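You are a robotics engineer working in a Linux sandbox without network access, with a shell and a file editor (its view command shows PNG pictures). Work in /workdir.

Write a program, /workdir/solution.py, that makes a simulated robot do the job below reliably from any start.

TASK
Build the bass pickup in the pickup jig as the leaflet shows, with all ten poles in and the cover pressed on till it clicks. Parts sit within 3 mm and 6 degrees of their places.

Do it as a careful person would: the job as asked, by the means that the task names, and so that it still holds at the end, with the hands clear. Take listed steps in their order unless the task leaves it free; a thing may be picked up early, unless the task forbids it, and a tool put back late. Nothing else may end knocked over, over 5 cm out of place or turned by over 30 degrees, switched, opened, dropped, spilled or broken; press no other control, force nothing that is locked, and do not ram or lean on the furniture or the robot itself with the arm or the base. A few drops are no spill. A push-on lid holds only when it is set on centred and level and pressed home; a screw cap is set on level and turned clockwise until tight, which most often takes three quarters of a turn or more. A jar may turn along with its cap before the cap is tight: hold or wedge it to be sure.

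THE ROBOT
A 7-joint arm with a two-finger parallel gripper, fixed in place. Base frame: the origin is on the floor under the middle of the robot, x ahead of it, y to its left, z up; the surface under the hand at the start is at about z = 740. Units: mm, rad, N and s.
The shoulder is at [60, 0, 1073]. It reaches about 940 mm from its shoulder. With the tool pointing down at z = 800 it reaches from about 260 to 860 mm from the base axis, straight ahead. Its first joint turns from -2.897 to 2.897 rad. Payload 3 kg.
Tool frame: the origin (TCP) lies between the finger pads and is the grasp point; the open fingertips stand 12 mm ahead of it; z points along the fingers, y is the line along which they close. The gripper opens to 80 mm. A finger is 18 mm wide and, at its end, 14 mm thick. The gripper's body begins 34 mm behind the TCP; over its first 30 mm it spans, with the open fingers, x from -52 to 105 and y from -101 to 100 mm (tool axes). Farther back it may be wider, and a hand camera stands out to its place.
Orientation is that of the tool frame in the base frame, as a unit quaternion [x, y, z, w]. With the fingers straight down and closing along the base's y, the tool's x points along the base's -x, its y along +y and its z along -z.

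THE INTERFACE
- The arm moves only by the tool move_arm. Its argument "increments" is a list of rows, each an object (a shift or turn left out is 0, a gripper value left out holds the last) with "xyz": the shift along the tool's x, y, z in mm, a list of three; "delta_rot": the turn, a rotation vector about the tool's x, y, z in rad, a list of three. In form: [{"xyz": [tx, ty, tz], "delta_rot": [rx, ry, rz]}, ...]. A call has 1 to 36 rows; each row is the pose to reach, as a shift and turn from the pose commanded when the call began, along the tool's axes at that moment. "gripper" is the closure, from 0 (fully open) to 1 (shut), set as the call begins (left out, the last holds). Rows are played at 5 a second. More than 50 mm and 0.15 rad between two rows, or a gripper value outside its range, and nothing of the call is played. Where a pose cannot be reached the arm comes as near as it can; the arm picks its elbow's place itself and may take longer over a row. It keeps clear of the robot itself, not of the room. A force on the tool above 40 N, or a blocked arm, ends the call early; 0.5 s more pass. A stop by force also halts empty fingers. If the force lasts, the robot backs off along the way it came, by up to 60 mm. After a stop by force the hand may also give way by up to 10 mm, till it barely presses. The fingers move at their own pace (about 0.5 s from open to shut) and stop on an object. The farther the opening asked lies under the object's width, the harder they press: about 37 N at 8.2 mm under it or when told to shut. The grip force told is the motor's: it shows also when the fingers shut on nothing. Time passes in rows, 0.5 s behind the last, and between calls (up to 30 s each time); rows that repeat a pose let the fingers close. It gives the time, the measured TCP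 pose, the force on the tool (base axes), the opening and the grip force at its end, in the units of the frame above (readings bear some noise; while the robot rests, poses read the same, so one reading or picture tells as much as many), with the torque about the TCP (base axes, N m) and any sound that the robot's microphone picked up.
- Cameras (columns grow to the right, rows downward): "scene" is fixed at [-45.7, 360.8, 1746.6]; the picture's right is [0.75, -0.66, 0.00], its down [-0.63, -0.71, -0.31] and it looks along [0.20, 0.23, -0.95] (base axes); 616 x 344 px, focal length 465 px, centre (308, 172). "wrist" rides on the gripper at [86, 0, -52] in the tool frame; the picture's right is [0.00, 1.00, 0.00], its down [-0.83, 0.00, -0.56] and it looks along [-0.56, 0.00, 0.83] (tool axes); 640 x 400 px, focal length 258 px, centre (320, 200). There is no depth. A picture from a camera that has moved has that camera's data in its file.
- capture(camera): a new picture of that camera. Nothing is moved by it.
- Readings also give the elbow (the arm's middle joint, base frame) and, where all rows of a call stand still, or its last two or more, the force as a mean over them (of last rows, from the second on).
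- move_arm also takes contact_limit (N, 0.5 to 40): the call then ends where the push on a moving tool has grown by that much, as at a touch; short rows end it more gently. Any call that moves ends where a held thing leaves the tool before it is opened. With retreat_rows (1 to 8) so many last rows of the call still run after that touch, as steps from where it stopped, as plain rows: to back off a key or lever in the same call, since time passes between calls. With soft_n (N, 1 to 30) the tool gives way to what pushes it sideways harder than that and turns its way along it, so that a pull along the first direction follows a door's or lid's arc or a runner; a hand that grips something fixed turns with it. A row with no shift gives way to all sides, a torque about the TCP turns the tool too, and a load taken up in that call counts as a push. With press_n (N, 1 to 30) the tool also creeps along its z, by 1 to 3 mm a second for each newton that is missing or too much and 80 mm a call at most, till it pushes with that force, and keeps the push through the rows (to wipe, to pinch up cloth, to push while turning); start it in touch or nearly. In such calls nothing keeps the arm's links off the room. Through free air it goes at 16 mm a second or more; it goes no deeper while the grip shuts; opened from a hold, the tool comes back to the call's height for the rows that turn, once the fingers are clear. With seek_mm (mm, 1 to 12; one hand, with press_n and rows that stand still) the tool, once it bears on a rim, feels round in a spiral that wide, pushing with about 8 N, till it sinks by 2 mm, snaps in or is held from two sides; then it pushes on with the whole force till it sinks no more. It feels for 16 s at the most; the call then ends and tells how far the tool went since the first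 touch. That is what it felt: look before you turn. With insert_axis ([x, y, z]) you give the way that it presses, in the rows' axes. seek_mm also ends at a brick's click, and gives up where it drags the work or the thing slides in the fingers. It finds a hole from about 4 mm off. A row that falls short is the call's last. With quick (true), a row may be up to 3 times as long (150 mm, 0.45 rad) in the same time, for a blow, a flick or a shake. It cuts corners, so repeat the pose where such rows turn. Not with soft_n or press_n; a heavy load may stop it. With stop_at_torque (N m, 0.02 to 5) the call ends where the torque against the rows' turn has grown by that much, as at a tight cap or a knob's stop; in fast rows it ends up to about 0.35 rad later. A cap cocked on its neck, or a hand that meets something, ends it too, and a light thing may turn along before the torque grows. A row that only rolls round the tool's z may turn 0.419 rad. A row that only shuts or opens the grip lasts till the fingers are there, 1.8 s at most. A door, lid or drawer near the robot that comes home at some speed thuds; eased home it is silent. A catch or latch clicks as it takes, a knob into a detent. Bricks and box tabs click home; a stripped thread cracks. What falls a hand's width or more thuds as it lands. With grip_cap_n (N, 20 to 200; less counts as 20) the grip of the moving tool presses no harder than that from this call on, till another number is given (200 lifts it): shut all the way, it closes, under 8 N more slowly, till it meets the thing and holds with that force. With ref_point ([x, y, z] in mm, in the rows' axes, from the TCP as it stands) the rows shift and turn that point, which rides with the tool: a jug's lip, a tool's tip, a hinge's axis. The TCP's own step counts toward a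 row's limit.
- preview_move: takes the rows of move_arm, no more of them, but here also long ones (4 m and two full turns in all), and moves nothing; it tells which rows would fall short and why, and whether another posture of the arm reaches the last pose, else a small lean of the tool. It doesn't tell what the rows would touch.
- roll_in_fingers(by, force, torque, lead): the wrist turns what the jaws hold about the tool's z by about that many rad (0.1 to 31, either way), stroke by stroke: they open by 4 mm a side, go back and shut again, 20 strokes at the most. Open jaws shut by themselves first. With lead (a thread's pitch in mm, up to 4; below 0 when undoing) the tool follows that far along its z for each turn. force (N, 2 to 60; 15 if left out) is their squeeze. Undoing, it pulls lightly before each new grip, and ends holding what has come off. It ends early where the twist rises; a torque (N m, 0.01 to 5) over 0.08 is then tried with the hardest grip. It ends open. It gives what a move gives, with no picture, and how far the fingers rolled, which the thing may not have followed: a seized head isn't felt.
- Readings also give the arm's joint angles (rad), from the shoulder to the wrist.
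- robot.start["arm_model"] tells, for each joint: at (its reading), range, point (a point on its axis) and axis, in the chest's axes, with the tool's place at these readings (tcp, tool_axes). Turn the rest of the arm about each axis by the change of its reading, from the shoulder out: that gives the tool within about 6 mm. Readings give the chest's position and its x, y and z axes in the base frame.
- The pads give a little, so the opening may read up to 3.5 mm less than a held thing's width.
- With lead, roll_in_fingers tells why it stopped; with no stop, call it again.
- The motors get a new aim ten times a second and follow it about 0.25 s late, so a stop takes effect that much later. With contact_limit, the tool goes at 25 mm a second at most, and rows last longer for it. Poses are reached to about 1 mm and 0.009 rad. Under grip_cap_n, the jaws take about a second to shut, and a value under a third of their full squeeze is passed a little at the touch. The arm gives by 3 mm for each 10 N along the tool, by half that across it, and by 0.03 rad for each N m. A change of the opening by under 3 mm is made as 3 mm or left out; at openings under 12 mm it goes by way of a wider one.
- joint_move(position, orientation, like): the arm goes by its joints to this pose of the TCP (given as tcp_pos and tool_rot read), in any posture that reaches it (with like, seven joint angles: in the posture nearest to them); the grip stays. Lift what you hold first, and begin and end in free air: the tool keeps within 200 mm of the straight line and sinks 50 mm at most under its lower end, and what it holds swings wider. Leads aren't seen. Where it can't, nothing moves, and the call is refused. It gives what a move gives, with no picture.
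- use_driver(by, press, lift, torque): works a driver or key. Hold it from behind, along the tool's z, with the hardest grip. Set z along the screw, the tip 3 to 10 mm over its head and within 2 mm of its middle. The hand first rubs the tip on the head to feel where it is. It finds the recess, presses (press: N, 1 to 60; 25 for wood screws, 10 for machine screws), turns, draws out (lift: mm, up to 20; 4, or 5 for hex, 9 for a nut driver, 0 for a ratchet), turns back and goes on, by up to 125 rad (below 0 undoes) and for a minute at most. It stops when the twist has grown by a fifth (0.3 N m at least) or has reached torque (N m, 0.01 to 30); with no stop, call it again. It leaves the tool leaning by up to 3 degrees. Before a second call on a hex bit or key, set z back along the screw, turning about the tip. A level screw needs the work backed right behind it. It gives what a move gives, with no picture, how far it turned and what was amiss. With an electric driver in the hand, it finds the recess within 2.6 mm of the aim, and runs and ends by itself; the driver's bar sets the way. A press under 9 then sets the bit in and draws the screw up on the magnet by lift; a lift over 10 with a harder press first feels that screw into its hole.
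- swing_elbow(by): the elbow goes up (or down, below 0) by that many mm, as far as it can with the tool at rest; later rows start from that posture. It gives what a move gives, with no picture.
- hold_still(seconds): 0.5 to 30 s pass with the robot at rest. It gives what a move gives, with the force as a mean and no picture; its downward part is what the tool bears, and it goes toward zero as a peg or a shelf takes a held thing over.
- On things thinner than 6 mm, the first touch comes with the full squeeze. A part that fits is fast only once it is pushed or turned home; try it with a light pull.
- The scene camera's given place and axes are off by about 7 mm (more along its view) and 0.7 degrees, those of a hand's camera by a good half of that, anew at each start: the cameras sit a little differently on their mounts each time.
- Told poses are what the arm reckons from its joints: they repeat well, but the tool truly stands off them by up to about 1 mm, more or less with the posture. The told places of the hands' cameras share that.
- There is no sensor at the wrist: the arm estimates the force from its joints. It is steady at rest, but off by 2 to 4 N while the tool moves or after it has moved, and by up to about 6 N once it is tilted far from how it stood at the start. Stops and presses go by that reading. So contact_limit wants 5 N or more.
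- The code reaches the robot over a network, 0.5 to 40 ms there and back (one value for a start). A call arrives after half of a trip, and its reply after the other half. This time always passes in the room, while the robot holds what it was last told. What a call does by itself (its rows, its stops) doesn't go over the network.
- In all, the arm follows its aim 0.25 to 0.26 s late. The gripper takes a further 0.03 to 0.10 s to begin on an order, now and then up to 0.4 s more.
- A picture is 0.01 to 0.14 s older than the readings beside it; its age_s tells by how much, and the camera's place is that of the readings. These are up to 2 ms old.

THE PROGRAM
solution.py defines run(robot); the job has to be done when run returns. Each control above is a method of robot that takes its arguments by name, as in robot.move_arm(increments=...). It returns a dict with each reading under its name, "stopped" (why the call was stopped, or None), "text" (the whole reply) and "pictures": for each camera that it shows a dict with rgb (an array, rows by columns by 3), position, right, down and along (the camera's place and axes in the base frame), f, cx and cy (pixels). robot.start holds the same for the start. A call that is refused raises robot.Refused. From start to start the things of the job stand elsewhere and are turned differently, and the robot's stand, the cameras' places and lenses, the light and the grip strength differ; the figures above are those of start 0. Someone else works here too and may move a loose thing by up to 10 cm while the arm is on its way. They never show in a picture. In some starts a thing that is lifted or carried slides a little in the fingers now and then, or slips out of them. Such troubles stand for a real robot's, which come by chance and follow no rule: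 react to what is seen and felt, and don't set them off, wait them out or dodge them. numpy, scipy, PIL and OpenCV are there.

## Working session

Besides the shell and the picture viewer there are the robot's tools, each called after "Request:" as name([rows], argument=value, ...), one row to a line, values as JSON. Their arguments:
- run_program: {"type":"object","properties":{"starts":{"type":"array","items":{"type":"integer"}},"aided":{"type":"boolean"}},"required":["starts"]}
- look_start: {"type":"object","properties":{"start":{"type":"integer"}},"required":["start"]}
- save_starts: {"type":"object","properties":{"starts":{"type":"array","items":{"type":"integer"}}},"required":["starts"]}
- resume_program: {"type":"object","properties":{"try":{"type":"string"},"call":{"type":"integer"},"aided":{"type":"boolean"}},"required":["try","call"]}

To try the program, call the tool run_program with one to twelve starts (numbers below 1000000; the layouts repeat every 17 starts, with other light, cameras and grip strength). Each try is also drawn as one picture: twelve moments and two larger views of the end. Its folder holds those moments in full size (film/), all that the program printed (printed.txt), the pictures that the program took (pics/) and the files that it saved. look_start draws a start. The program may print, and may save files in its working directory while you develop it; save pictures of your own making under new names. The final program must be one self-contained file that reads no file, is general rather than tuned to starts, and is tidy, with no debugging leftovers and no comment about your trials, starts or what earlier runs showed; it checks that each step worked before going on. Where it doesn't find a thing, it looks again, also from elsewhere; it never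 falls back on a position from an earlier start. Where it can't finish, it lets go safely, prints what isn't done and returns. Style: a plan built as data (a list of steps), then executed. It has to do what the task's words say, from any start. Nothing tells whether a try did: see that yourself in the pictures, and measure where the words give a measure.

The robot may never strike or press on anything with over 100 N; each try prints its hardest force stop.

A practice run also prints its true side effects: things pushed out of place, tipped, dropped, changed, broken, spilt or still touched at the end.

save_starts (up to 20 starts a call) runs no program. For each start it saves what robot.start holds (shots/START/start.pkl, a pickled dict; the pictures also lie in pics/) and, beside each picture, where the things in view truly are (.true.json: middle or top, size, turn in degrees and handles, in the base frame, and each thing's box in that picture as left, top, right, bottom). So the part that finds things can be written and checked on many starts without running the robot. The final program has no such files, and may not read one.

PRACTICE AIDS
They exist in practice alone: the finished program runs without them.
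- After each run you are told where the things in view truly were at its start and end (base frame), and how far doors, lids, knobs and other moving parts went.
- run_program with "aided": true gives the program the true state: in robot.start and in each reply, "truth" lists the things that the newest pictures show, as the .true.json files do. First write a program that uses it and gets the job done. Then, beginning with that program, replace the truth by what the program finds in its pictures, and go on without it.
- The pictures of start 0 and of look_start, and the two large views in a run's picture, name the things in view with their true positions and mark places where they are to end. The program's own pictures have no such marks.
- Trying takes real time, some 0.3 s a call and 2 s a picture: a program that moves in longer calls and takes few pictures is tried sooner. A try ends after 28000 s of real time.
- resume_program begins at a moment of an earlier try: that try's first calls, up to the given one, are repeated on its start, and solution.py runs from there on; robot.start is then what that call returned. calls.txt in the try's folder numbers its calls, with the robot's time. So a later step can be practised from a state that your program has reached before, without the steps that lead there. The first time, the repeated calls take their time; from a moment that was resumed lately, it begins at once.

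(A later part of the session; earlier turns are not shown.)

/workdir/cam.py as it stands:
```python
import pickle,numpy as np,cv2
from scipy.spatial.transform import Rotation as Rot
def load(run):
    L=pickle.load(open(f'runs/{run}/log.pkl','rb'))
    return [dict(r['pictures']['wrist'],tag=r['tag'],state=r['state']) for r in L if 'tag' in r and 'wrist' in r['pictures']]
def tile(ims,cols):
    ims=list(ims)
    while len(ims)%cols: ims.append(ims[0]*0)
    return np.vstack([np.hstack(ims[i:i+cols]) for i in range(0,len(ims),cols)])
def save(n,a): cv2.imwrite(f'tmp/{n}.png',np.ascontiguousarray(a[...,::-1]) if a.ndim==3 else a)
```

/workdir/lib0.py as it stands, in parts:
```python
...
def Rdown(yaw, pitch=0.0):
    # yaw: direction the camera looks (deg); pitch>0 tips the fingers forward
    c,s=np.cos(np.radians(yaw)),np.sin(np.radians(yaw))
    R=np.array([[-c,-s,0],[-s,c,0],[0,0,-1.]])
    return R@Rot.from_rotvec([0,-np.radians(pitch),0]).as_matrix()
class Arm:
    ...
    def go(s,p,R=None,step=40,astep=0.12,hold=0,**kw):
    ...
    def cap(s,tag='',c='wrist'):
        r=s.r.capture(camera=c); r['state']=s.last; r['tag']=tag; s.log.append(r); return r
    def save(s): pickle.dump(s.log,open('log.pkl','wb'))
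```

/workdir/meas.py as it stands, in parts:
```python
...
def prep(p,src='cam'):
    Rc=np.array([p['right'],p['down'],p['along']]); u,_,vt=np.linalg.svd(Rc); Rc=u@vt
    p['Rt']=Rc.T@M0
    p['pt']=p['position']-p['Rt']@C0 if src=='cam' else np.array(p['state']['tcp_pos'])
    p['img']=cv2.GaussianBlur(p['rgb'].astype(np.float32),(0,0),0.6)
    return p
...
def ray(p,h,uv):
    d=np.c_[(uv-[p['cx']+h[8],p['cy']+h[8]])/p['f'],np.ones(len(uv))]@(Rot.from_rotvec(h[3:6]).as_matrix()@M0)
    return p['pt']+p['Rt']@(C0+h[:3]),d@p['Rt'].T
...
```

View /workdir/tmp/a.png

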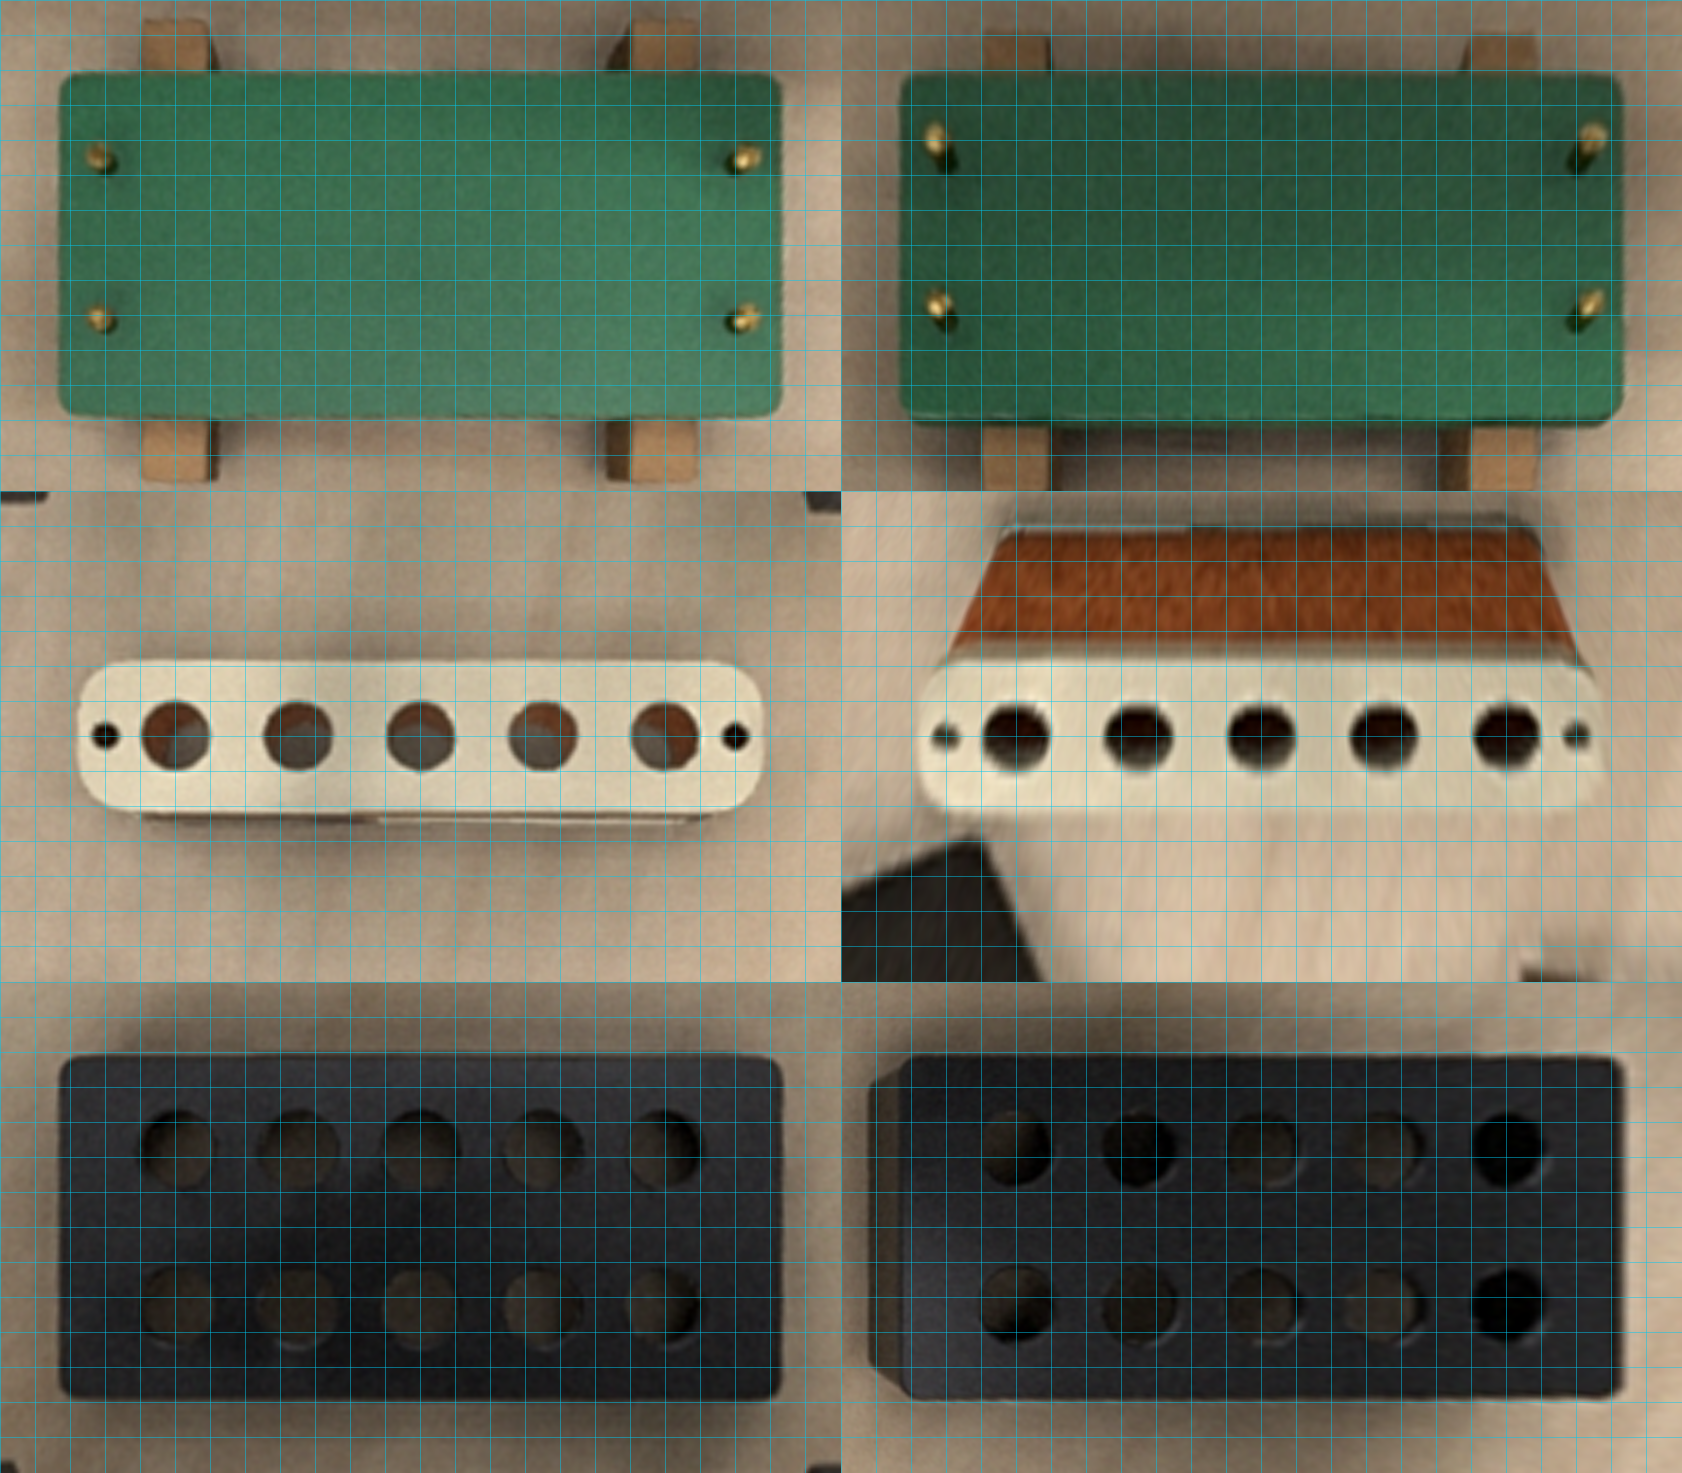

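```bash
cd /workdir; cat > ba4.py <<'E'
from meas import *
import json,glob
h=np.array([0.7,1.9,-2.1,-.0008,-.0012,.0034,0,0,-0.5])
def pic(n):
    d={k:np.array(v) for k,v in json.load(open(f'runs/003_start3/pics/{n}_wrist.json')).items()}
    d['rgb']=cv2.imread(f'runs/003_start3/pics/{n}_wrist.png')[...,::-1].copy(); return prep(d)
def tri(obs):
    A=0;b=0
    for n,(u,v) in obs:
        o,d=ray(pic(n),h,np.array([[639-u/1.2,399-v/1.2]])); d=d[0]/np.linalg.norm(d); M=np.eye(3)-np.outer(d,d); A=A+M; b=b+M@o
    return np.linalg.solve(A,b)
print('BL',tri([('002',(261,265)),('004',(1023-768,375)),('006',(137,857-480)),('015',(218,290))]))
print('BR',tri([('002',(565,262)),('004',(1512-768,360)),('006',(633,843-480)),('009',(1280-768,845-480)),('011',(554,1240-960))]))
print('TL',tri([('002',(251,32)),('004',(1015-768,10))]))
print('TR',tri([('002',(577,32)),('009',(1278-768,495-480))]))
print('2BL',tri([('002',(685,267)),('009',(1472-768,857-480))]))
# finger corners
F=[prep(p,'tcp') for p in load('004_start3')[:6]]
def ftri(obs):
    A=0;b=0
    for i,(u,v),x0,side in obs:
        p=F[i]; o,d=ray(p,h,np.array([[x0+(u+.5)/3-.5,250+(v+.5)/3-.5]])); o=(o-p['pt'])@p['Rt']; d=d[0]@p['Rt']; d/=np.linalg.norm(d)
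        o=o*[1,side,1]-[0,p['state']['grip_width']/2,0]; d=d*[1,side,1]
        M=np.eye(3)-np.outer(d,d); A=A+M; b=b+M@o
    return np.linalg.solve(A,b)
print('tip outer',ftri([(0,(276,76),80,-1),(0,(1129-720,78),320,1),(5,(955-720,976-900),200,-1),(5,(1166-720,977-900),200,1)]))
print('tip black',ftri([(0,(313,77),80,-1),(0,(1093-720,78),320,1),(5,(996-720,976-900),200,-1),(5,(1126-720,977-900),200,1)]))
print('mid black',ftri([(0,(254,184),80,-1),(0,(1143-720,186),320,1),(5,(986-720,1085-900),200,-1),(5,(1132-720,1086-900),200,1)]))
print('mid outer',ftri([(0,(213,183),80,-1),(0,(1188-720,187),320,1),(5,(942-720,1087-900),200,-1),(5,(1176-720,1089-900),200,1)]))
print('rear black',ftri([(0,(309,265),80,-1),(0,(1093-720,267),320,1),(5,(1004-720,1165-900),200,-1),(5,(1118-720,1166-900),200,1)]))
print('knee',ftri([(4,(50,1245-900),200,-1),(4,(668,1255-900),200,1),(5,(795-720,1245-900),200,-1),(5,(1319-720,1252-900),200,1),(0,(1410-720,350),320,1)]))
E
python3 ba4.py
python3 - <<'E'
import json,numpy as np
for s in range(17):
    t=json.load(open(f'/workdir/shots/{s}/pics/000_scene.true.json'))['things']
    r=[(round(np.hypot(x['centre'][0]-60,x['centre'][1])),x['name'].split()[-1]) for x in t if x['name'].split()[-1] in('baseplate','coil','piece','cover')]
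    r.sort(); print(s,r[:1],r[-3:])
E
```

```text
BL [823.801 170.603 741.479]
BR [ 835.336 -253.455  742.123]
TL [ 964.052  169.346 1003.859]
TR [ 983.583 -247.707 1004.36 ]
2BL [ 822.833 -411.308  742.592]
tip outer [ 9.644 13.126  9.002]
tip black [10.53   7.996  8.235]
mid black [10.509  7.847 -6.213]
mid outer [10.251 12.604 -6.196]
rear black [-5.847  6.807 -6.293]
knee [ 13.004  22.474 -23.337]
0 [(496, 'coil')] [(639, 'coil'), (745, 'baseplate'), (824, 'cover')]
1 [(484, 'coil')] [(737, 'baseplate'), (804, 'piece'), (815, 'piece')]
2 [(347, 'coil')] [(707, 'piece'), (719, 'piece'), (792, 'piece')]
3 [(372, 'cover')] [(695, 'baseplate'), (713, 'piece'), (775, 'piece')]
4 [(470, 'piece')] [(720, 'baseplate'), (774, 'piece'), (793, 'piece')]
5 [(593, 'piece')] [(741, 'baseplate'), (756, 'cover'), (812, 'coil')]
6 [(471, 'coil')] [(798, 'piece'), (829, 'piece'), (840, 'piece')]
7 [(465, 'coil')] [(771, 'piece'), (789, 'piece'), (794, 'piece')]
8 [(394, 'coil')] [(736, 'piece'), (739, 'piece'), (763, 'piece')]
9 [(445, 'cover')] [(678, 'coil'), (696, 'piece'), (756, 'baseplate')]
10 [(498, 'coil')] [(675, 'piece'), (733, 'baseplate'), (740, 'cover')]
11 [(457, 'piece')] [(719, 'piece'), (770, 'baseplate'), (821, 'coil')]
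12 [(543, 'coil')] [(816, 'baseplate'), (844, 'piece'), (848, 'piece')]
13 [(487, 'coil')] [(790, 'piece'), (815, 'piece'), (846, 'piece')]
14 [(457, 'coil')] [(752, 'baseplate'), (795, 'piece'), (812, 'piece')]
15 [(467, 'coil')] [(757, 'piece'), (764, 'piece'), (788, 'piece')]
16 [(461, 'cover')] [(758, 'piece'), (772, 'piece'), (780, 'piece')]
```

```bash
cd /workdir; cat >> lib0.py <<'E'
    def fine(s,p,R=None,tol=0.25,n=4,**kw):
        R=s.R if R is None else R
        s.go(p,R,hold=1,**kw)
        for k in range(n):
            e=np.array(p)-s.p; a=Rot.from_matrix(s.R.T@R).magnitude()
            if np.linalg.norm(e[:2])<tol and abs(e[2])<0.5 and a<0.004: break
            s.go(p,R,hold=1)
        print('fine',k,np.round(np.array(p)-s.p,2),round(a,4))
    def rel(s,d,n=1,hold=0,**kw):
        d=s.R.T@np.array(d,float)
        rows=[{'xyz':list(d*k/n)} for k in range(1,n+1)]; rows+=rows[-1:]*hold
        s.last=s.r.move_arm(increments=rows,**kw); s.log.append(s.last); return s.last
    def grip(s,w,**kw): s.rel([0,0,0],hold=2,gripper=1-w/80,**kw)
    def say(s,t):
        r=s.last; extra=[l for l in r['text'].split('\n') if l.split(':')[0] not in ('clock','tcp_pos','tool_rot','ft_force','wrist_torque','grip_width','grip_force','joint angles','elbow','chest position','chest axes',"joints allow a turn about the tool's z of")]
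        print(t,r['tcp_pos'],r['ft_force'],r['grip_width'],r['grip_force'],r['stopped'],extra)
E
cat lib0.py > solution.py; cat >> solution.py <<'E'
def run(robot):
    a=Arm(robot)
    a.go([520,300,800],Rdown(30,0),gripper=1)
    a.go([520,300,765]); a.rel([0,0,-25],10,contact_limit=5); a.say('tip')
    a.rel([0,0,0],hold=3); a.say('rest')
    for pitch in (-20,-30,-45,30,45,55,65):
        a.go([520,300,860])
        a.go([520,300,830],Rdown(30,pitch)); a.say('pre')
        a.rel([0,0,-90],18,contact_limit=6); a.say(f'pitch {pitch}'); a.cap('tilt','scene')
    a.go([520,300,860]); a.go([520,300,860],Rdown(0,0))
    # plate
    a.go([750.9,70.1,830],Rdown(-83.7),gripper=1-66/80); a.fine([750.9,70.1,775],Rdown(-83.7)); a.cap('plate')
    a.rel([0,0,-13.5],2); a.grip(0,grip_cap_n=25); a.say('plate grip')
    a.rel([0,0,25],2); a.cap('plate held')
    a.go([604.6,-50.6,790],Rdown(-90)); a.fine([604.6,-50.6,775],Rdown(-90)); a.cap('plate over')
    a.rel([0,0,-14],7,contact_limit=5); a.say('plate down'); a.cap('plate down')
    a.grip(60); a.rel([0,0,30]); a.cap('plate in')
    # coils
    a.go([493.6,88.1,820],Rdown(15.4),gripper=0.5); a.fine([493.6,88.1,775],Rdown(15.4)); a.cap('coil')
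    a.rel([0,0,-15.5],2); a.grip(0); a.say('coil grip')
    a.rel([0,0,40],2); a.cap('coil held')
    a.go([615.85,-50.6,800],Rdown(-90)); a.fine([615.85,-50.6,787],Rdown(-90)); a.cap('coil over')
    a.rel([0,0,-12],6,contact_limit=6); a.say('coil down'); a.cap('coil down')
    a.grip(32); a.rel([0,0,30]); a.cap('coil in')
    a.go([474,-185.5,820],Rdown(0),gripper=1-24/80); a.fine([474,-185.5,778],Rdown(0)); a.cap('pole')
    a.rel([0,0,-16],2); a.grip(0); a.say('pole grip')
    a.rel([0,0,40],2); a.cap('pole held')
    a.go([615.85,-50.6,810],Rdown(0)); a.fine([615.85,-50.6,799],Rdown(0)); a.cap('pole over')
    a.rel([0,0,-14],7,contact_limit=5); a.say('pole down'); a.cap('pole down')
    a.rel([0,0,0],hold=1,press_n=8,seek_mm=3); a.say('seek'); a.cap('pole seek')
    a.grip(20); a.rel([0,0,30]); a.cap('pole in')
    a.save()
E
```

```text
(no output)
```

Request:
run_program(starts=[3])

```text
start 3: the program ran to its end; ended at 118 s after 105 calls; force stops 0; side effects: none; picture: runs/005_start3/film.png
truly, at the start (base frame, mm): green baseplate middle [751.0, 71.0, 758.0], turned -84.0 degrees; wound bass coil middle [691.0, 232.0, 747.0], turned 93.0 degrees; wound bass coil middle [494.0, 89.0, 747.0], turned -165.0 degrees; pole piece middle [655.0, -349.0, 750.0], turned -29.0 degrees; pole piece middle [795.0, -247.0, 750.0], turned 40.0 degrees; pole piece middle [724.0, -132.0, 750.0], turned 22.0 degrees; pole piece middle [511.0, -242.0, 750.0], turned 107.0 degrees; pole piece middle [529.0, -310.0, 750.0], turned 91.0 degrees; pole piece middle [474.0, -185.0, 750.0], turned -28.0 degrees; pole piece middle [471.0, -130.0, 750.0], turned -121.0 degrees; pole piece middle [733.0, -234.0, 750.0], turned 97.0 degrees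; pole piece middle [483.0, -273.0, 750.0], turned -92.0 degrees; pole piece middle [673.0, 36.0, 750.0], turned 39.0 degrees; black bass cover middle [431.0, -20.0, 749.0], turned 38.0 degrees; drilled pole block middle [630.0, -230.0, 749.0], turned -90.0 degrees; baseplate rest middle [751.0, 71.0, 747.0], turned -84.0 degrees
truly, at the end (base frame, mm): green baseplate middle [605.0, -51.0, 760.0], turned -90.0 degrees; wound bass coil middle [691.0, 232.0, 747.0], turned 93.0 degrees; wound bass coil middle [616.0, -51.0, 766.0], turned 90.0 degrees; pole piece middle [655.0, -349.0, 750.0], turned -29.0 degrees; pole piece middle [795.0, -247.0, 750.0], turned 40.0 degrees; pole piece middle [724.0, -132.0, 750.0], turned 22.0 degrees; pole piece middle [511.0, -242.0, 750.0], turned 107.0 degrees; pole piece middle [529.0, -310.0, 750.0], turned 91.0 degrees; pole piece middle [616.0, -51.0, 769.0], turned -15.0 degrees; pole piece middle [471.0, -130.0, 750.0], turned -121.0 degrees; pole piece middle [733.0, -234.0, 750.0], turned 97.0 degrees; pole piece middle [483.0, -273.0, 750.0], turned -92.0 degrees; pole piece middle [673.0, 36.0, 750.0], turned 39.0 degrees; black bass cover middle [431.0, -20.0, 749.0], turned 38.0 degrees; drilled pole block middle [630.0, -230.0, 749.0], turned -90.0 degrees; baseplate rest middle [751.0, 71.0, 747.0], turned -84.0 degrees
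s end (1 is at the shoulder); short by 6.0 mm and 0.0 rad)']
pre [520.1, 300.3, 856.5] [-1.3, -1.0, 1.4] 0.0 19.5 None ['out of reach, approached as far as the arm can: row 1 (row 1: joint 6 at its end (1 is at the shoulder); short by 7.0 mm and 0.07 rad)']
pitch 55 [520.2, 299.9, 852.4] [-0.5, 0.5, 0.2] 0.0 19.5 None ['out of reach, approached as far as the arm can: row 2 (row 2: joint 6 at its end (1 is at the shoulder); short by 6.0 mm and 0.0 rad)']
pre [519.9, 300.7, 859.4] [-0.3, 0.5, 1.3] 0.0 19.8 None ['out of reach, approached as far as the arm can: row 1 (row 1: joint 6 at its end (1 is at the shoulder); short by 7.0 mm and 0.087 rad)']
pitch 65 [520.9, 301.2, 854.8] [-0.3, 0.0, 2.9] 0.0 19.7 None ['out of reach, approached as far as the arm can: row 2 (row 2: joint 6 at its end (1 is at the shoulder); short by 5.0 mm and 0.0 rad)']
fine 3 [ 0.2 -0.2  0.3] 0.0063
plate grip [750.7, 70.7, 761.1] [-0.5, 1.2, 0.2] 48.7 22.3 None ['mean force: [-0.4, 0.04, 0.75]']
fine 3 [ 0.3  0.3 -0.4] 0.0106
plate down [604.6, -50.1, 768.7] [0.9, 0.8, 0.4] 48.7 22.0 stopped in row 6: the force on the tool changed by as much as was asked; the commanded pose now lies on the row's line, as far along as the tool got ["stopped in row 6: the force on the tool changed by as much as was asked; the commanded pose now lies on the row's line, as far along as the tool got"]
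fine 3 [ 0.6 -0.7 -0.5] 0.0
coil grip [493.0, 87.6, 760.6] [0.8, 0.4, 1.0] 21.2 24.0 None ['mean force: [0.69, 0.75, 1.14]']
fine 3 [-0.45 -0.2  -0.3 ] 0.0094
coil down [616.0, -50.6, 779.3] [-2.1, 1.1, 2.0] 21.2 23.9 stopped in row 6: the force on the tool changed by as much as was asked; the commanded pose now lies on the row's line, as far along as the tool got ["stopped in row 6: the force on the tool changed by as much as was asked; the commanded pose now lies on the row's line, as far along as the tool got"]
fine 3 [ 0.3 -0.2 -0.5] 0.0063
pole grip [474.0, -185.9, 762.1] [-2.6, 1.3, 0.4] 8.4 27.0 None ['mean force: [-2.57, 1.3, 0.8]']
fine 3 [0.15 0.4  0.5 ] 0.0035
pole down [615.9, -51.2, 786.3] [-0.3, 1.4, 3.6] 8.4 26.9 None []
seek [615.0, -51.8, 786.3] [-1.5, -1.0, 3.0] 8.4 27.3 stopped in row 2: it sank and bears again, or is held from two sides; the commanded pose is now the measured one ['mean force: [-0.76, 1.17, 8.83]', 'the tool went since the first touch: [-1.2, -1.0, 0.1]', 'stopped in row 2: it sank and bears again, or is held from two sides; the commanded pose is now the measured one']
```

```bash
cd /workdir; head -24 runs/005_start3/printed.txt | cut -c1-190; python3 - <<'E'
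from cam import *
P=load('005_start3')
ims=[]
for p in P:
    a=p['rgb'][40:400,160:480].copy(); cv2.putText(a,p['tag'],(3,14),0,0.5,(255,0,0),1); ims.append(a)
save('a',tile(ims,6))
L=pickle.load(open('runs/005_start3/log.pkl','rb'))
save('b',tile([cv2.resize(r['pictures']['scene']['rgb'][0:230,120:400],None,fx=2,fy=2,interpolation=cv2.INTER_CUBIC) for r in L if r.get('tag')=='tilt'][:6],3))
E
```

```text
tip [520.1, 299.8, 752.3] [-0.3, 0.2, 0.7] 0.0 19.1 stopped in row 7: the force on the tool changed by as much as was asked; the commanded pose now lies on the row's line, as far along as th
rest [520.1, 299.8, 752.3] [-0.1, 0.3, 0.6] 0.0 19.6 None ['mean force: [-0.18, 0.29, 0.51]']
pre [520.6, 300.3, 830.5] [0.0, 2.5, 2.2] 0.0 19.5 None []
pitch -20 [520.8, 300.5, 754.6] [-1.0, 1.2, 1.7] 0.0 19.1 stopped in row 17: the force on the tool changed by as much as was asked; the commanded pose now lies on the row's line, as far alon
pre [520.4, 299.7, 829.6] [-2.1, 0.9, 2.7] 0.0 19.0 None []
pitch -30 [520.6, 300.1, 755.0] [-2.9, 3.4, 2.3] 0.0 19.8 stopped in row 17: the force on the tool changed by as much as was asked; the commanded pose now lies on the row's line, as far alon
pre [520.4, 299.9, 830.2] [-2.5, 0.9, 1.9] 0.0 19.9 None []
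pitch -45 [520.6, 300.2, 755.0] [-3.8, 1.4, 3.5] 0.0 19.3 stopped in row 17: the force on the tool changed by as much as was asked; the commanded pose now lies on the row's line, as far alon
pre [519.8, 300.6, 830.8] [2.4, -0.5, 0.6] 0.0 19.5 None []
pitch 30 [519.9, 300.1, 755.0] [0.7, 1.2, 1.4] 0.0 19.4 stopped in row 17: the force on the tool changed by as much as was asked; the commanded pose now lies on the row's line, as far along 
pre [520.6, 299.9, 840.3] [0.8, 1.5, 0.0] 0.0 19.5 None ['out of reach, approached as far as the arm can: row 3 (row 3: joint 6 at its end (1 is at the shoulder); short by 10.0 mm and 0.087 
pitch 45 [520.9, 300.9, 836.9] [0.0, 0.7, 1.7] 0.0 19.6 None ['out of reach, approached as far as the arm can: row 2 (row 2: joint 6 at its end (1 is at the shoulder); short by 6.0 mm and 0.
pre [520.1, 300.3, 856.5] [-1.3, -1.0, 1.4] 0.0 19.5 None ['out of reach, approached as far as the arm can: row 1 (row 1: joint 6 at its end (1 is at the shoulder); short by 7.0 mm and 0.07 
pitch 55 [520.2, 299.9, 852.4] [-0.5, 0.5, 0.2] 0.0 19.5 None ['out of reach, approached as far as the arm can: row 2 (row 2: joint 6 at its end (1 is at the shoulder); short by 6.0 mm and 0
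pre [519.9, 300.7, 859.4] [-0.3, 0.5, 1.3] 0.0 19.8 None ['out of reach, approached as far as the arm can: row 1 (row 1: joint 6 at its end (1 is at the shoulder); short by 7.0 mm and 0.087 
pitch 65 [520.9, 301.2, 854.8] [-0.3, 0.0, 2.9] 0.0 19.7 None ['out of reach, approached as far as the arm can: row 2 (row 2: joint 6 at its end (1 is at the shoulder); short by 5.0 mm and 0
fine 3 [ 0.2 -0.2  0.3] 0.0063
plate grip [750.7, 70.7, 761.1] [-0.5, 1.2, 0.2] 48.7 22.3 None ['mean force: [-0.4, 0.04, 0.75]']
fine 3 [ 0.3  0.3 -0.4] 0.0106
plate down [604.6, -50.1, 768.7] [0.9, 0.8, 0.4] 48.7 22.0 stopped in row 6: the force on the tool changed by as much as was asked; the commanded pose now lies on the row's line, as far alon
fine 3 [ 0.6 -0.7 -0.5] 0.0
coil grip [493.0, 87.6, 760.6] [0.8, 0.4, 1.0] 21.2 24.0 None ['mean force: [0.69, 0.75, 1.14]']
fine 3 [-0.45 -0.2  -0.3 ] 0.0094
coil down [616.0, -50.6, 779.3] [-2.1, 1.1, 2.0] 21.2 23.9 stopped in row 6: the force on the tool changed by as much as was asked; the commanded pose now lies on the row's line, as far alon
```

View /workdir/tmp/a.png

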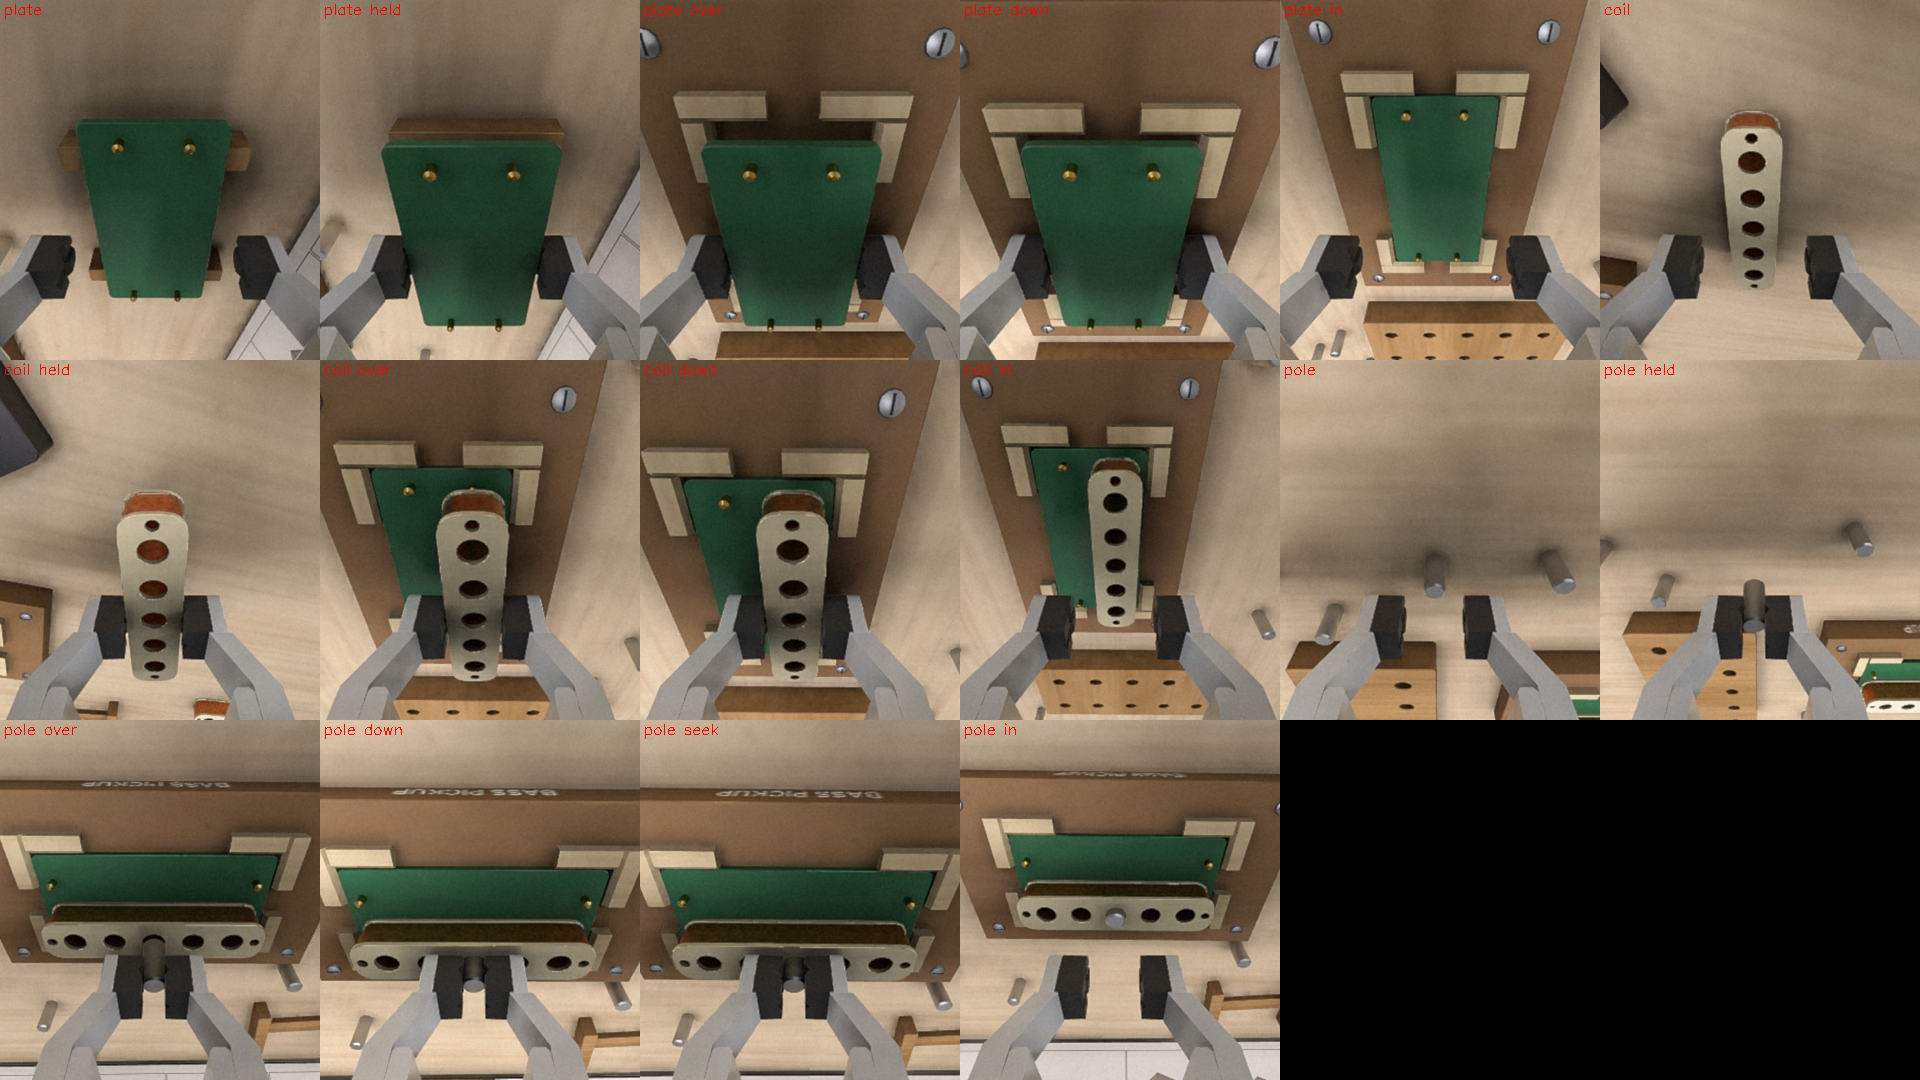

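View /workdir/tmp/b.png

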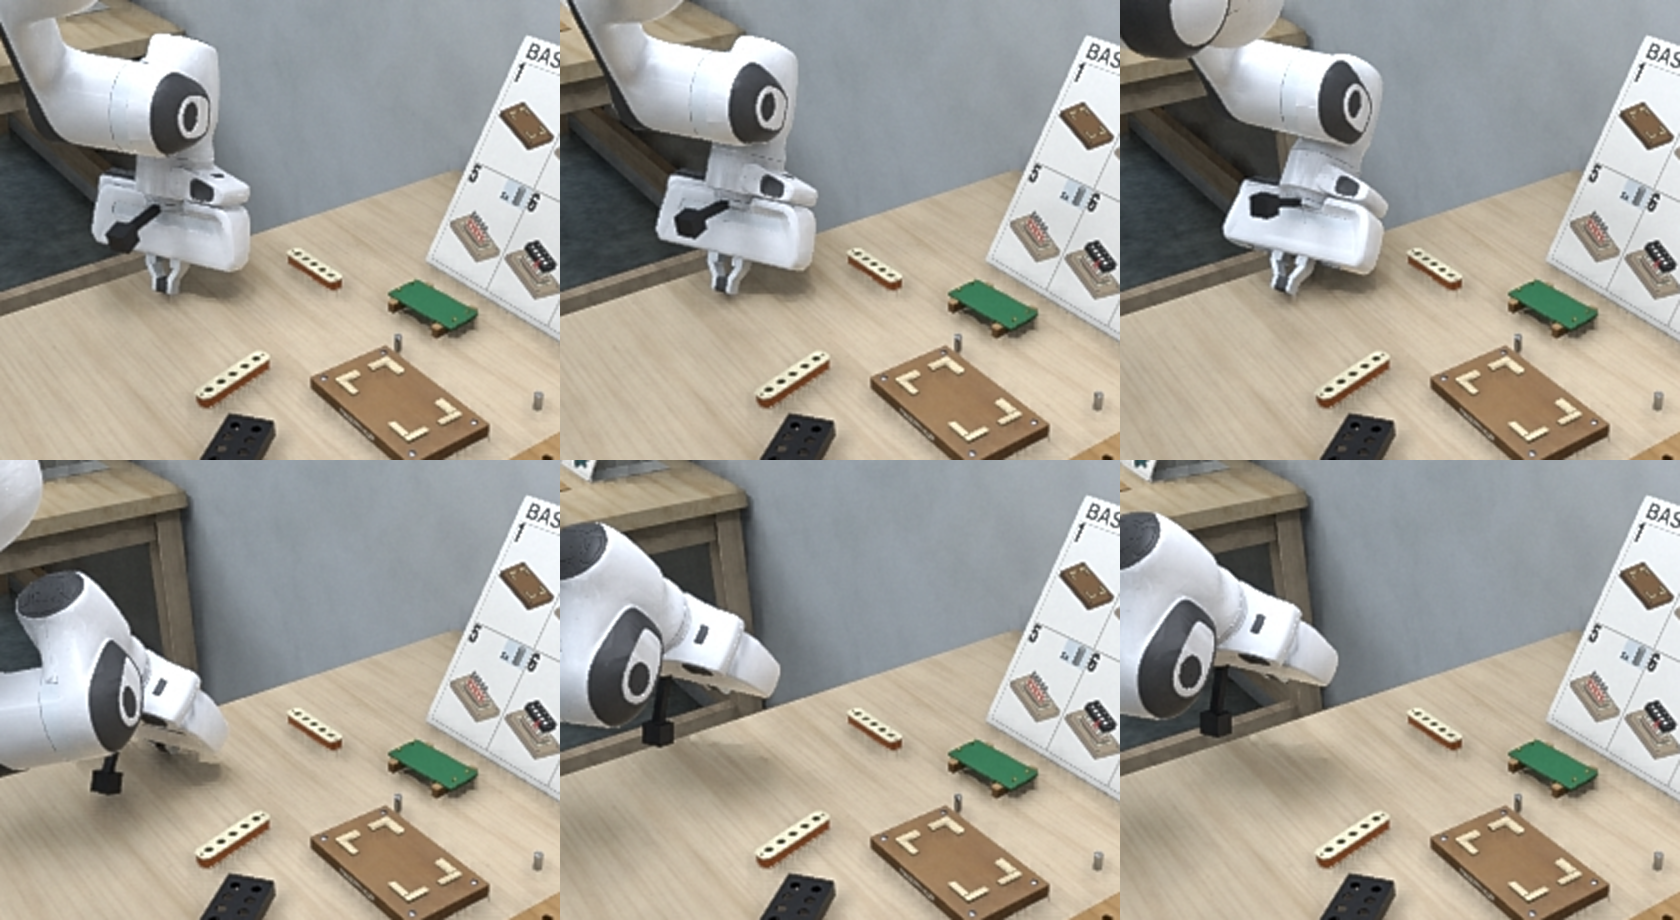

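```bash
cd /workdir; python3 - <<'E'
s=open('lib0.py').read()
s=s.replace("r['stopped'],extra)","[e[:70] for e in extra if not e.startswith('mean')])")
open('lib0.py','w').write(s)
E
cat lib0.py > solution.py; cat >> solution.py <<'E'
def run(robot):
    a=Arm(robot)
    a.last=robot.move_arm(increments=[{'xyz':[0,0,-30]}])
    a.go([520,300,860],Rdown(100,0),gripper=1-10/80)
    for pitch in (-55,-62,-70,35,40):
        a.go([520,300,840],Rdown(100,pitch)); a.go([520,300,800]); a.say('pre')
        a.rel([0,0,-60],12,contact_limit=6); a.say(f'pitch {pitch}'); a.cap('tilt','scene')
        a.go([520,300,840])
    a.go([520,300,860],Rdown(0,0))
    a.go([690.5,231.3,820],Rdown(93),gripper=0.5); a.fine([690.5,231.3,775],Rdown(93)); a.cap('coil')
    a.rel([0,0,-12],2); a.grip(0); a.say('coil grip')
    a.rel([0,0,50],2); a.cap('coil held')
    a.go([593.35,-50.6,815],Rdown(90)); a.fine([593.35,-50.6,795],Rdown(90)); a.cap('coil over')
    a.rel([0,0,-14],7,contact_limit=6); a.say('coil down'); a.cap('coil down')
    a.grip(28); a.rel([0,0,30]); a.cap('coil in')
    for (x,y),k,off in (((471,-130),1,0.8),((511,-242),-1,1.3),((483,-273),2,-1.8),((529,-310),-2,-2.5)):
        x-=0.3;y-=0.7
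        a.go([x,y,820],Rdown(0),gripper=1-24/80); a.go([x,y,778],Rdown(0))
        a.go([x,y,766.5],Rdown(0)); a.grip(0); a.say('pole grip')
        a.rel([0,0,50],2)
        t=[615.85,-50.9+17.5*k+off]
        a.go(t+[820],Rdown(0)); a.fine(t+[803],Rdown(0)); a.cap('pole over')
        a.rel([0,0,-9],5,contact_limit=5); a.say(f'pole down {off}'); a.cap('pole down')
        if a.last['stopped']:
            a.rel([0,0,0],hold=1,press_n=8,seek_mm=3); a.say('seek'); a.cap('pole seek'); print(a.last['clock'])
        a.grip(16); a.rel([0,0,30]); a.cap('pole in')
    a.save()
E
```

```text
(no output)
```

Request:
resume_program(try="runs/005_start3", call=104)

```text
start 3: the program ran to its end; ended at 250 s after 118 calls; force stops 0; side effects: none; picture: runs/006_start3/film.png
truly, at the start (base frame, mm): green baseplate middle [751.0, 71.0, 758.0], turned -84.0 degrees; wound bass coil middle [691.0, 232.0, 747.0], turned 93.0 degrees; wound bass coil middle [494.0, 89.0, 747.0], turned -165.0 degrees; pole piece middle [655.0, -349.0, 750.0], turned -29.0 degrees; pole piece middle [795.0, -247.0, 750.0], turned 40.0 degrees; pole piece middle [724.0, -132.0, 750.0], turned 22.0 degrees; pole piece middle [511.0, -242.0, 750.0], turned 107.0 degrees; pole piece middle [529.0, -310.0, 750.0], turned 91.0 degrees; pole piece middle [474.0, -185.0, 750.0], turned -28.0 degrees; pole piece middle [471.0, -130.0, 750.0], turned -121.0 degrees; pole piece middle [733.0, -234.0, 750.0], turned 97.0 degrees; pole piece middle [483.0, -273.0, 750.0], turned -92.0 degrees; pole piece middle [673.0, 36.0, 750.0], turned 39.0 degrees; black bass cover middle [431.0, -20.0, 749.0], turned 38.0 degrees; drilled pole block middle [630.0, -230.0, 749.0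], turned -90.0 degrees; baseplate rest middle [751.0, 71.0, 747.0], turned -84.0 degrees
truly, at the end (base frame, mm): green baseplate middle [604.0, -49.0, 760.0], turned -90.0 degrees; wound bass coil middle [593.0, -49.0, 766.0], turned 90.0 degrees; wound bass coil middle [615.0, -49.0, 766.0], turned 90.0 degrees; pole piece middle [655.0, -349.0, 750.0], turned -29.0 degrees; pole piece middle [795.0, -247.0, 750.0], turned 40.0 degrees; pole piece middle [724.0, -132.0, 750.0], turned 22.0 degrees; pole piece middle [615.0, -67.0, 769.0], turned 106.0 degrees; pole piece middle [615.0, -84.0, 769.0], turned 92.0 degrees; pole piece middle [616.0, -49.0, 769.0], turned -15.0 degrees; pole piece middle [615.0, -32.0, 769.0], turned -118.0 degrees; pole piece middle [733.0, -234.0, 750.0], turned 97.0 degrees; pole piece middle [615.0, -14.0, 769.0], turned -90.0 degrees; pole piece middle [673.0, 36.0, 750.0], turned 39.0 degrees; black bass cover middle [431.0, -20.0, 749.0], turned 38.0 degrees; drilled pole block middle [630.0, -230.0, 749.0], turned -90.0 degrees; baseplate rest middle [751.0, 71.0, 747.0], turned -84.0 degrees
 force on the tool changed by as much as was ask']
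pre [519.6, 299.6, 799.4] [-1.6, 0.2, 0.7] 10.5 0.0 []
pitch -62 [519.9, 300.3, 765.3] [-1.6, -0.5, 0.1] 10.5 0.1 ['stopped in row 9: the force on the tool changed by as much as was aske']
pre [520.8, 299.6, 800.2] [-2.3, 1.6, 0.8] 10.5 0.0 []
pitch -70 [519.9, 300.4, 773.7] [0.5, 0.5, 1.8] 10.5 0.1 ['stopped in row 7: the force on the tool changed by as much as was aske']
pre [519.4, 299.8, 801.2] [-1.6, 0.1, 1.2] 10.5 0.1 []
pitch 35 [520.1, 299.2, 755.0] [-0.4, -0.5, 6.2] 10.5 0.8 ['stopped in row 11: the force on the tool changed by as much as was ask']
pre [520.1, 300.5, 799.5] [-1.7, -1.6, 0.2] 10.5 0.0 []
pitch 40 [519.7, 300.7, 763.4] [-1.1, -1.6, 2.9] 10.5 0.1 ['stopped in row 9: the force on the tool changed by as much as was aske']
fine 3 [ 0.1  0.6 -0.6] 0.0062
coil grip [690.4, 230.5, 763.5] [1.5, -0.3, 2.4] 21.0 22.4 []
fine 3 [ 0.05  0.2  -0.3 ] 0.0094
coil down [593.1, -50.5, 791.3] [-0.4, 1.8, 1.6] 21.0 23.4 ['stopped in row 4: the force on the tool changed by as much as was aske']
pole grip [470.9, -130.6, 766.9] [-1.3, 0.8, 1.2] 8.2 26.9 []
fine 1 [-0.15 -0.1   0.  ] 0.004
pole down 0.8 [616.2, -32.3, 800.9] [0.1, -0.8, 3.0] 8.2 26.5 ['stopped in row 4: the force on the tool changed by as much as was aske']
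seek [615.3, -34.6, 790.8] [1.1, 1.5, 1.4] 8.2 26.1 ['the tool went since the first touch: [-1.2, -2.3, -9.8]', 'stopped in row 2: it sank and bears again, or is held from two sides; ']
193.7
pole grip [510.3, -242.5, 766.5] [-0.5, 0.5, 0.3] 8.2 26.5 []
fine 0 [ 0.05 -0.    0.1 ] 0.004
pole down 1.3 [615.8, -67.3, 800.3] [-1.7, 2.0, 2.4] 8.2 26.6 ['stopped in row 4: the force on the tool changed by as much as was aske']
seek [616.0, -70.0, 790.9] [-1.4, 2.1, 2.7] 8.2 26.9 ['the tool went since the first touch: [0.0, -2.6, -9.4]', 'stopped in row 2: it sank and bears again, or is held from two sides; ']
209.7
pole grip [482.7, -274.0, 766.2] [-1.0, -0.9, 0.1] 8.2 25.3 []
fine 3 [0.35 0.3  0.1 ] 0.0049
pole down -1.8 [615.6, -17.2, 794.1] [-1.4, 1.5, 1.1] 8.2 24.3 []
pole grip [528.9, -310.2, 766.4] [-0.1, 1.4, 0.8] 8.2 26.0 []
fine 3 [ 0.45 -0.1   0.2 ] 0.0092
pole down -2.5 [615.4, -88.6, 800.3] [-0.2, 0.0, 2.6] 8.2 25.8 ['stopped in row 4: the force on the tool changed by as much as was aske']
seek [614.9, -84.0, 791.3] [1.7, -0.7, -0.3] 8.2 25.8 ['the tool went since the first touch: [-1.0, 4.6, -9.0]', 'stopped in row 2: it sank and bears again, or is held from two sides; ']
247.6
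```

```bash
cd /workdir; head -3 runs/006_start3/printed.txt | cut -c1-120; python3 - <<'E'
from cam import *
P=load('006_start3')
ims=[]
for p in P:
    a=p['rgb'][60:380,160:480].copy(); cv2.putText(a,p['tag'],(3,14),0,0.5,(255,0,0),1); ims.append(a)
save('a',tile(ims[:12]+ims[-6:],6))
E
```

```text
pre [520.5, 300.3, 800.0] [0.5, 1.5, -1.5] 10.5 0.1 []
pitch -55 [519.9, 300.5, 756.9] [-1.0, 1.6, 4.4] 10.5 0.0 ['stopped in row 10: the force on the tool changed by as much 
pre [519.6, 299.6, 799.4] [-1.6, 0.2, 0.7] 10.5 0.0 []
```

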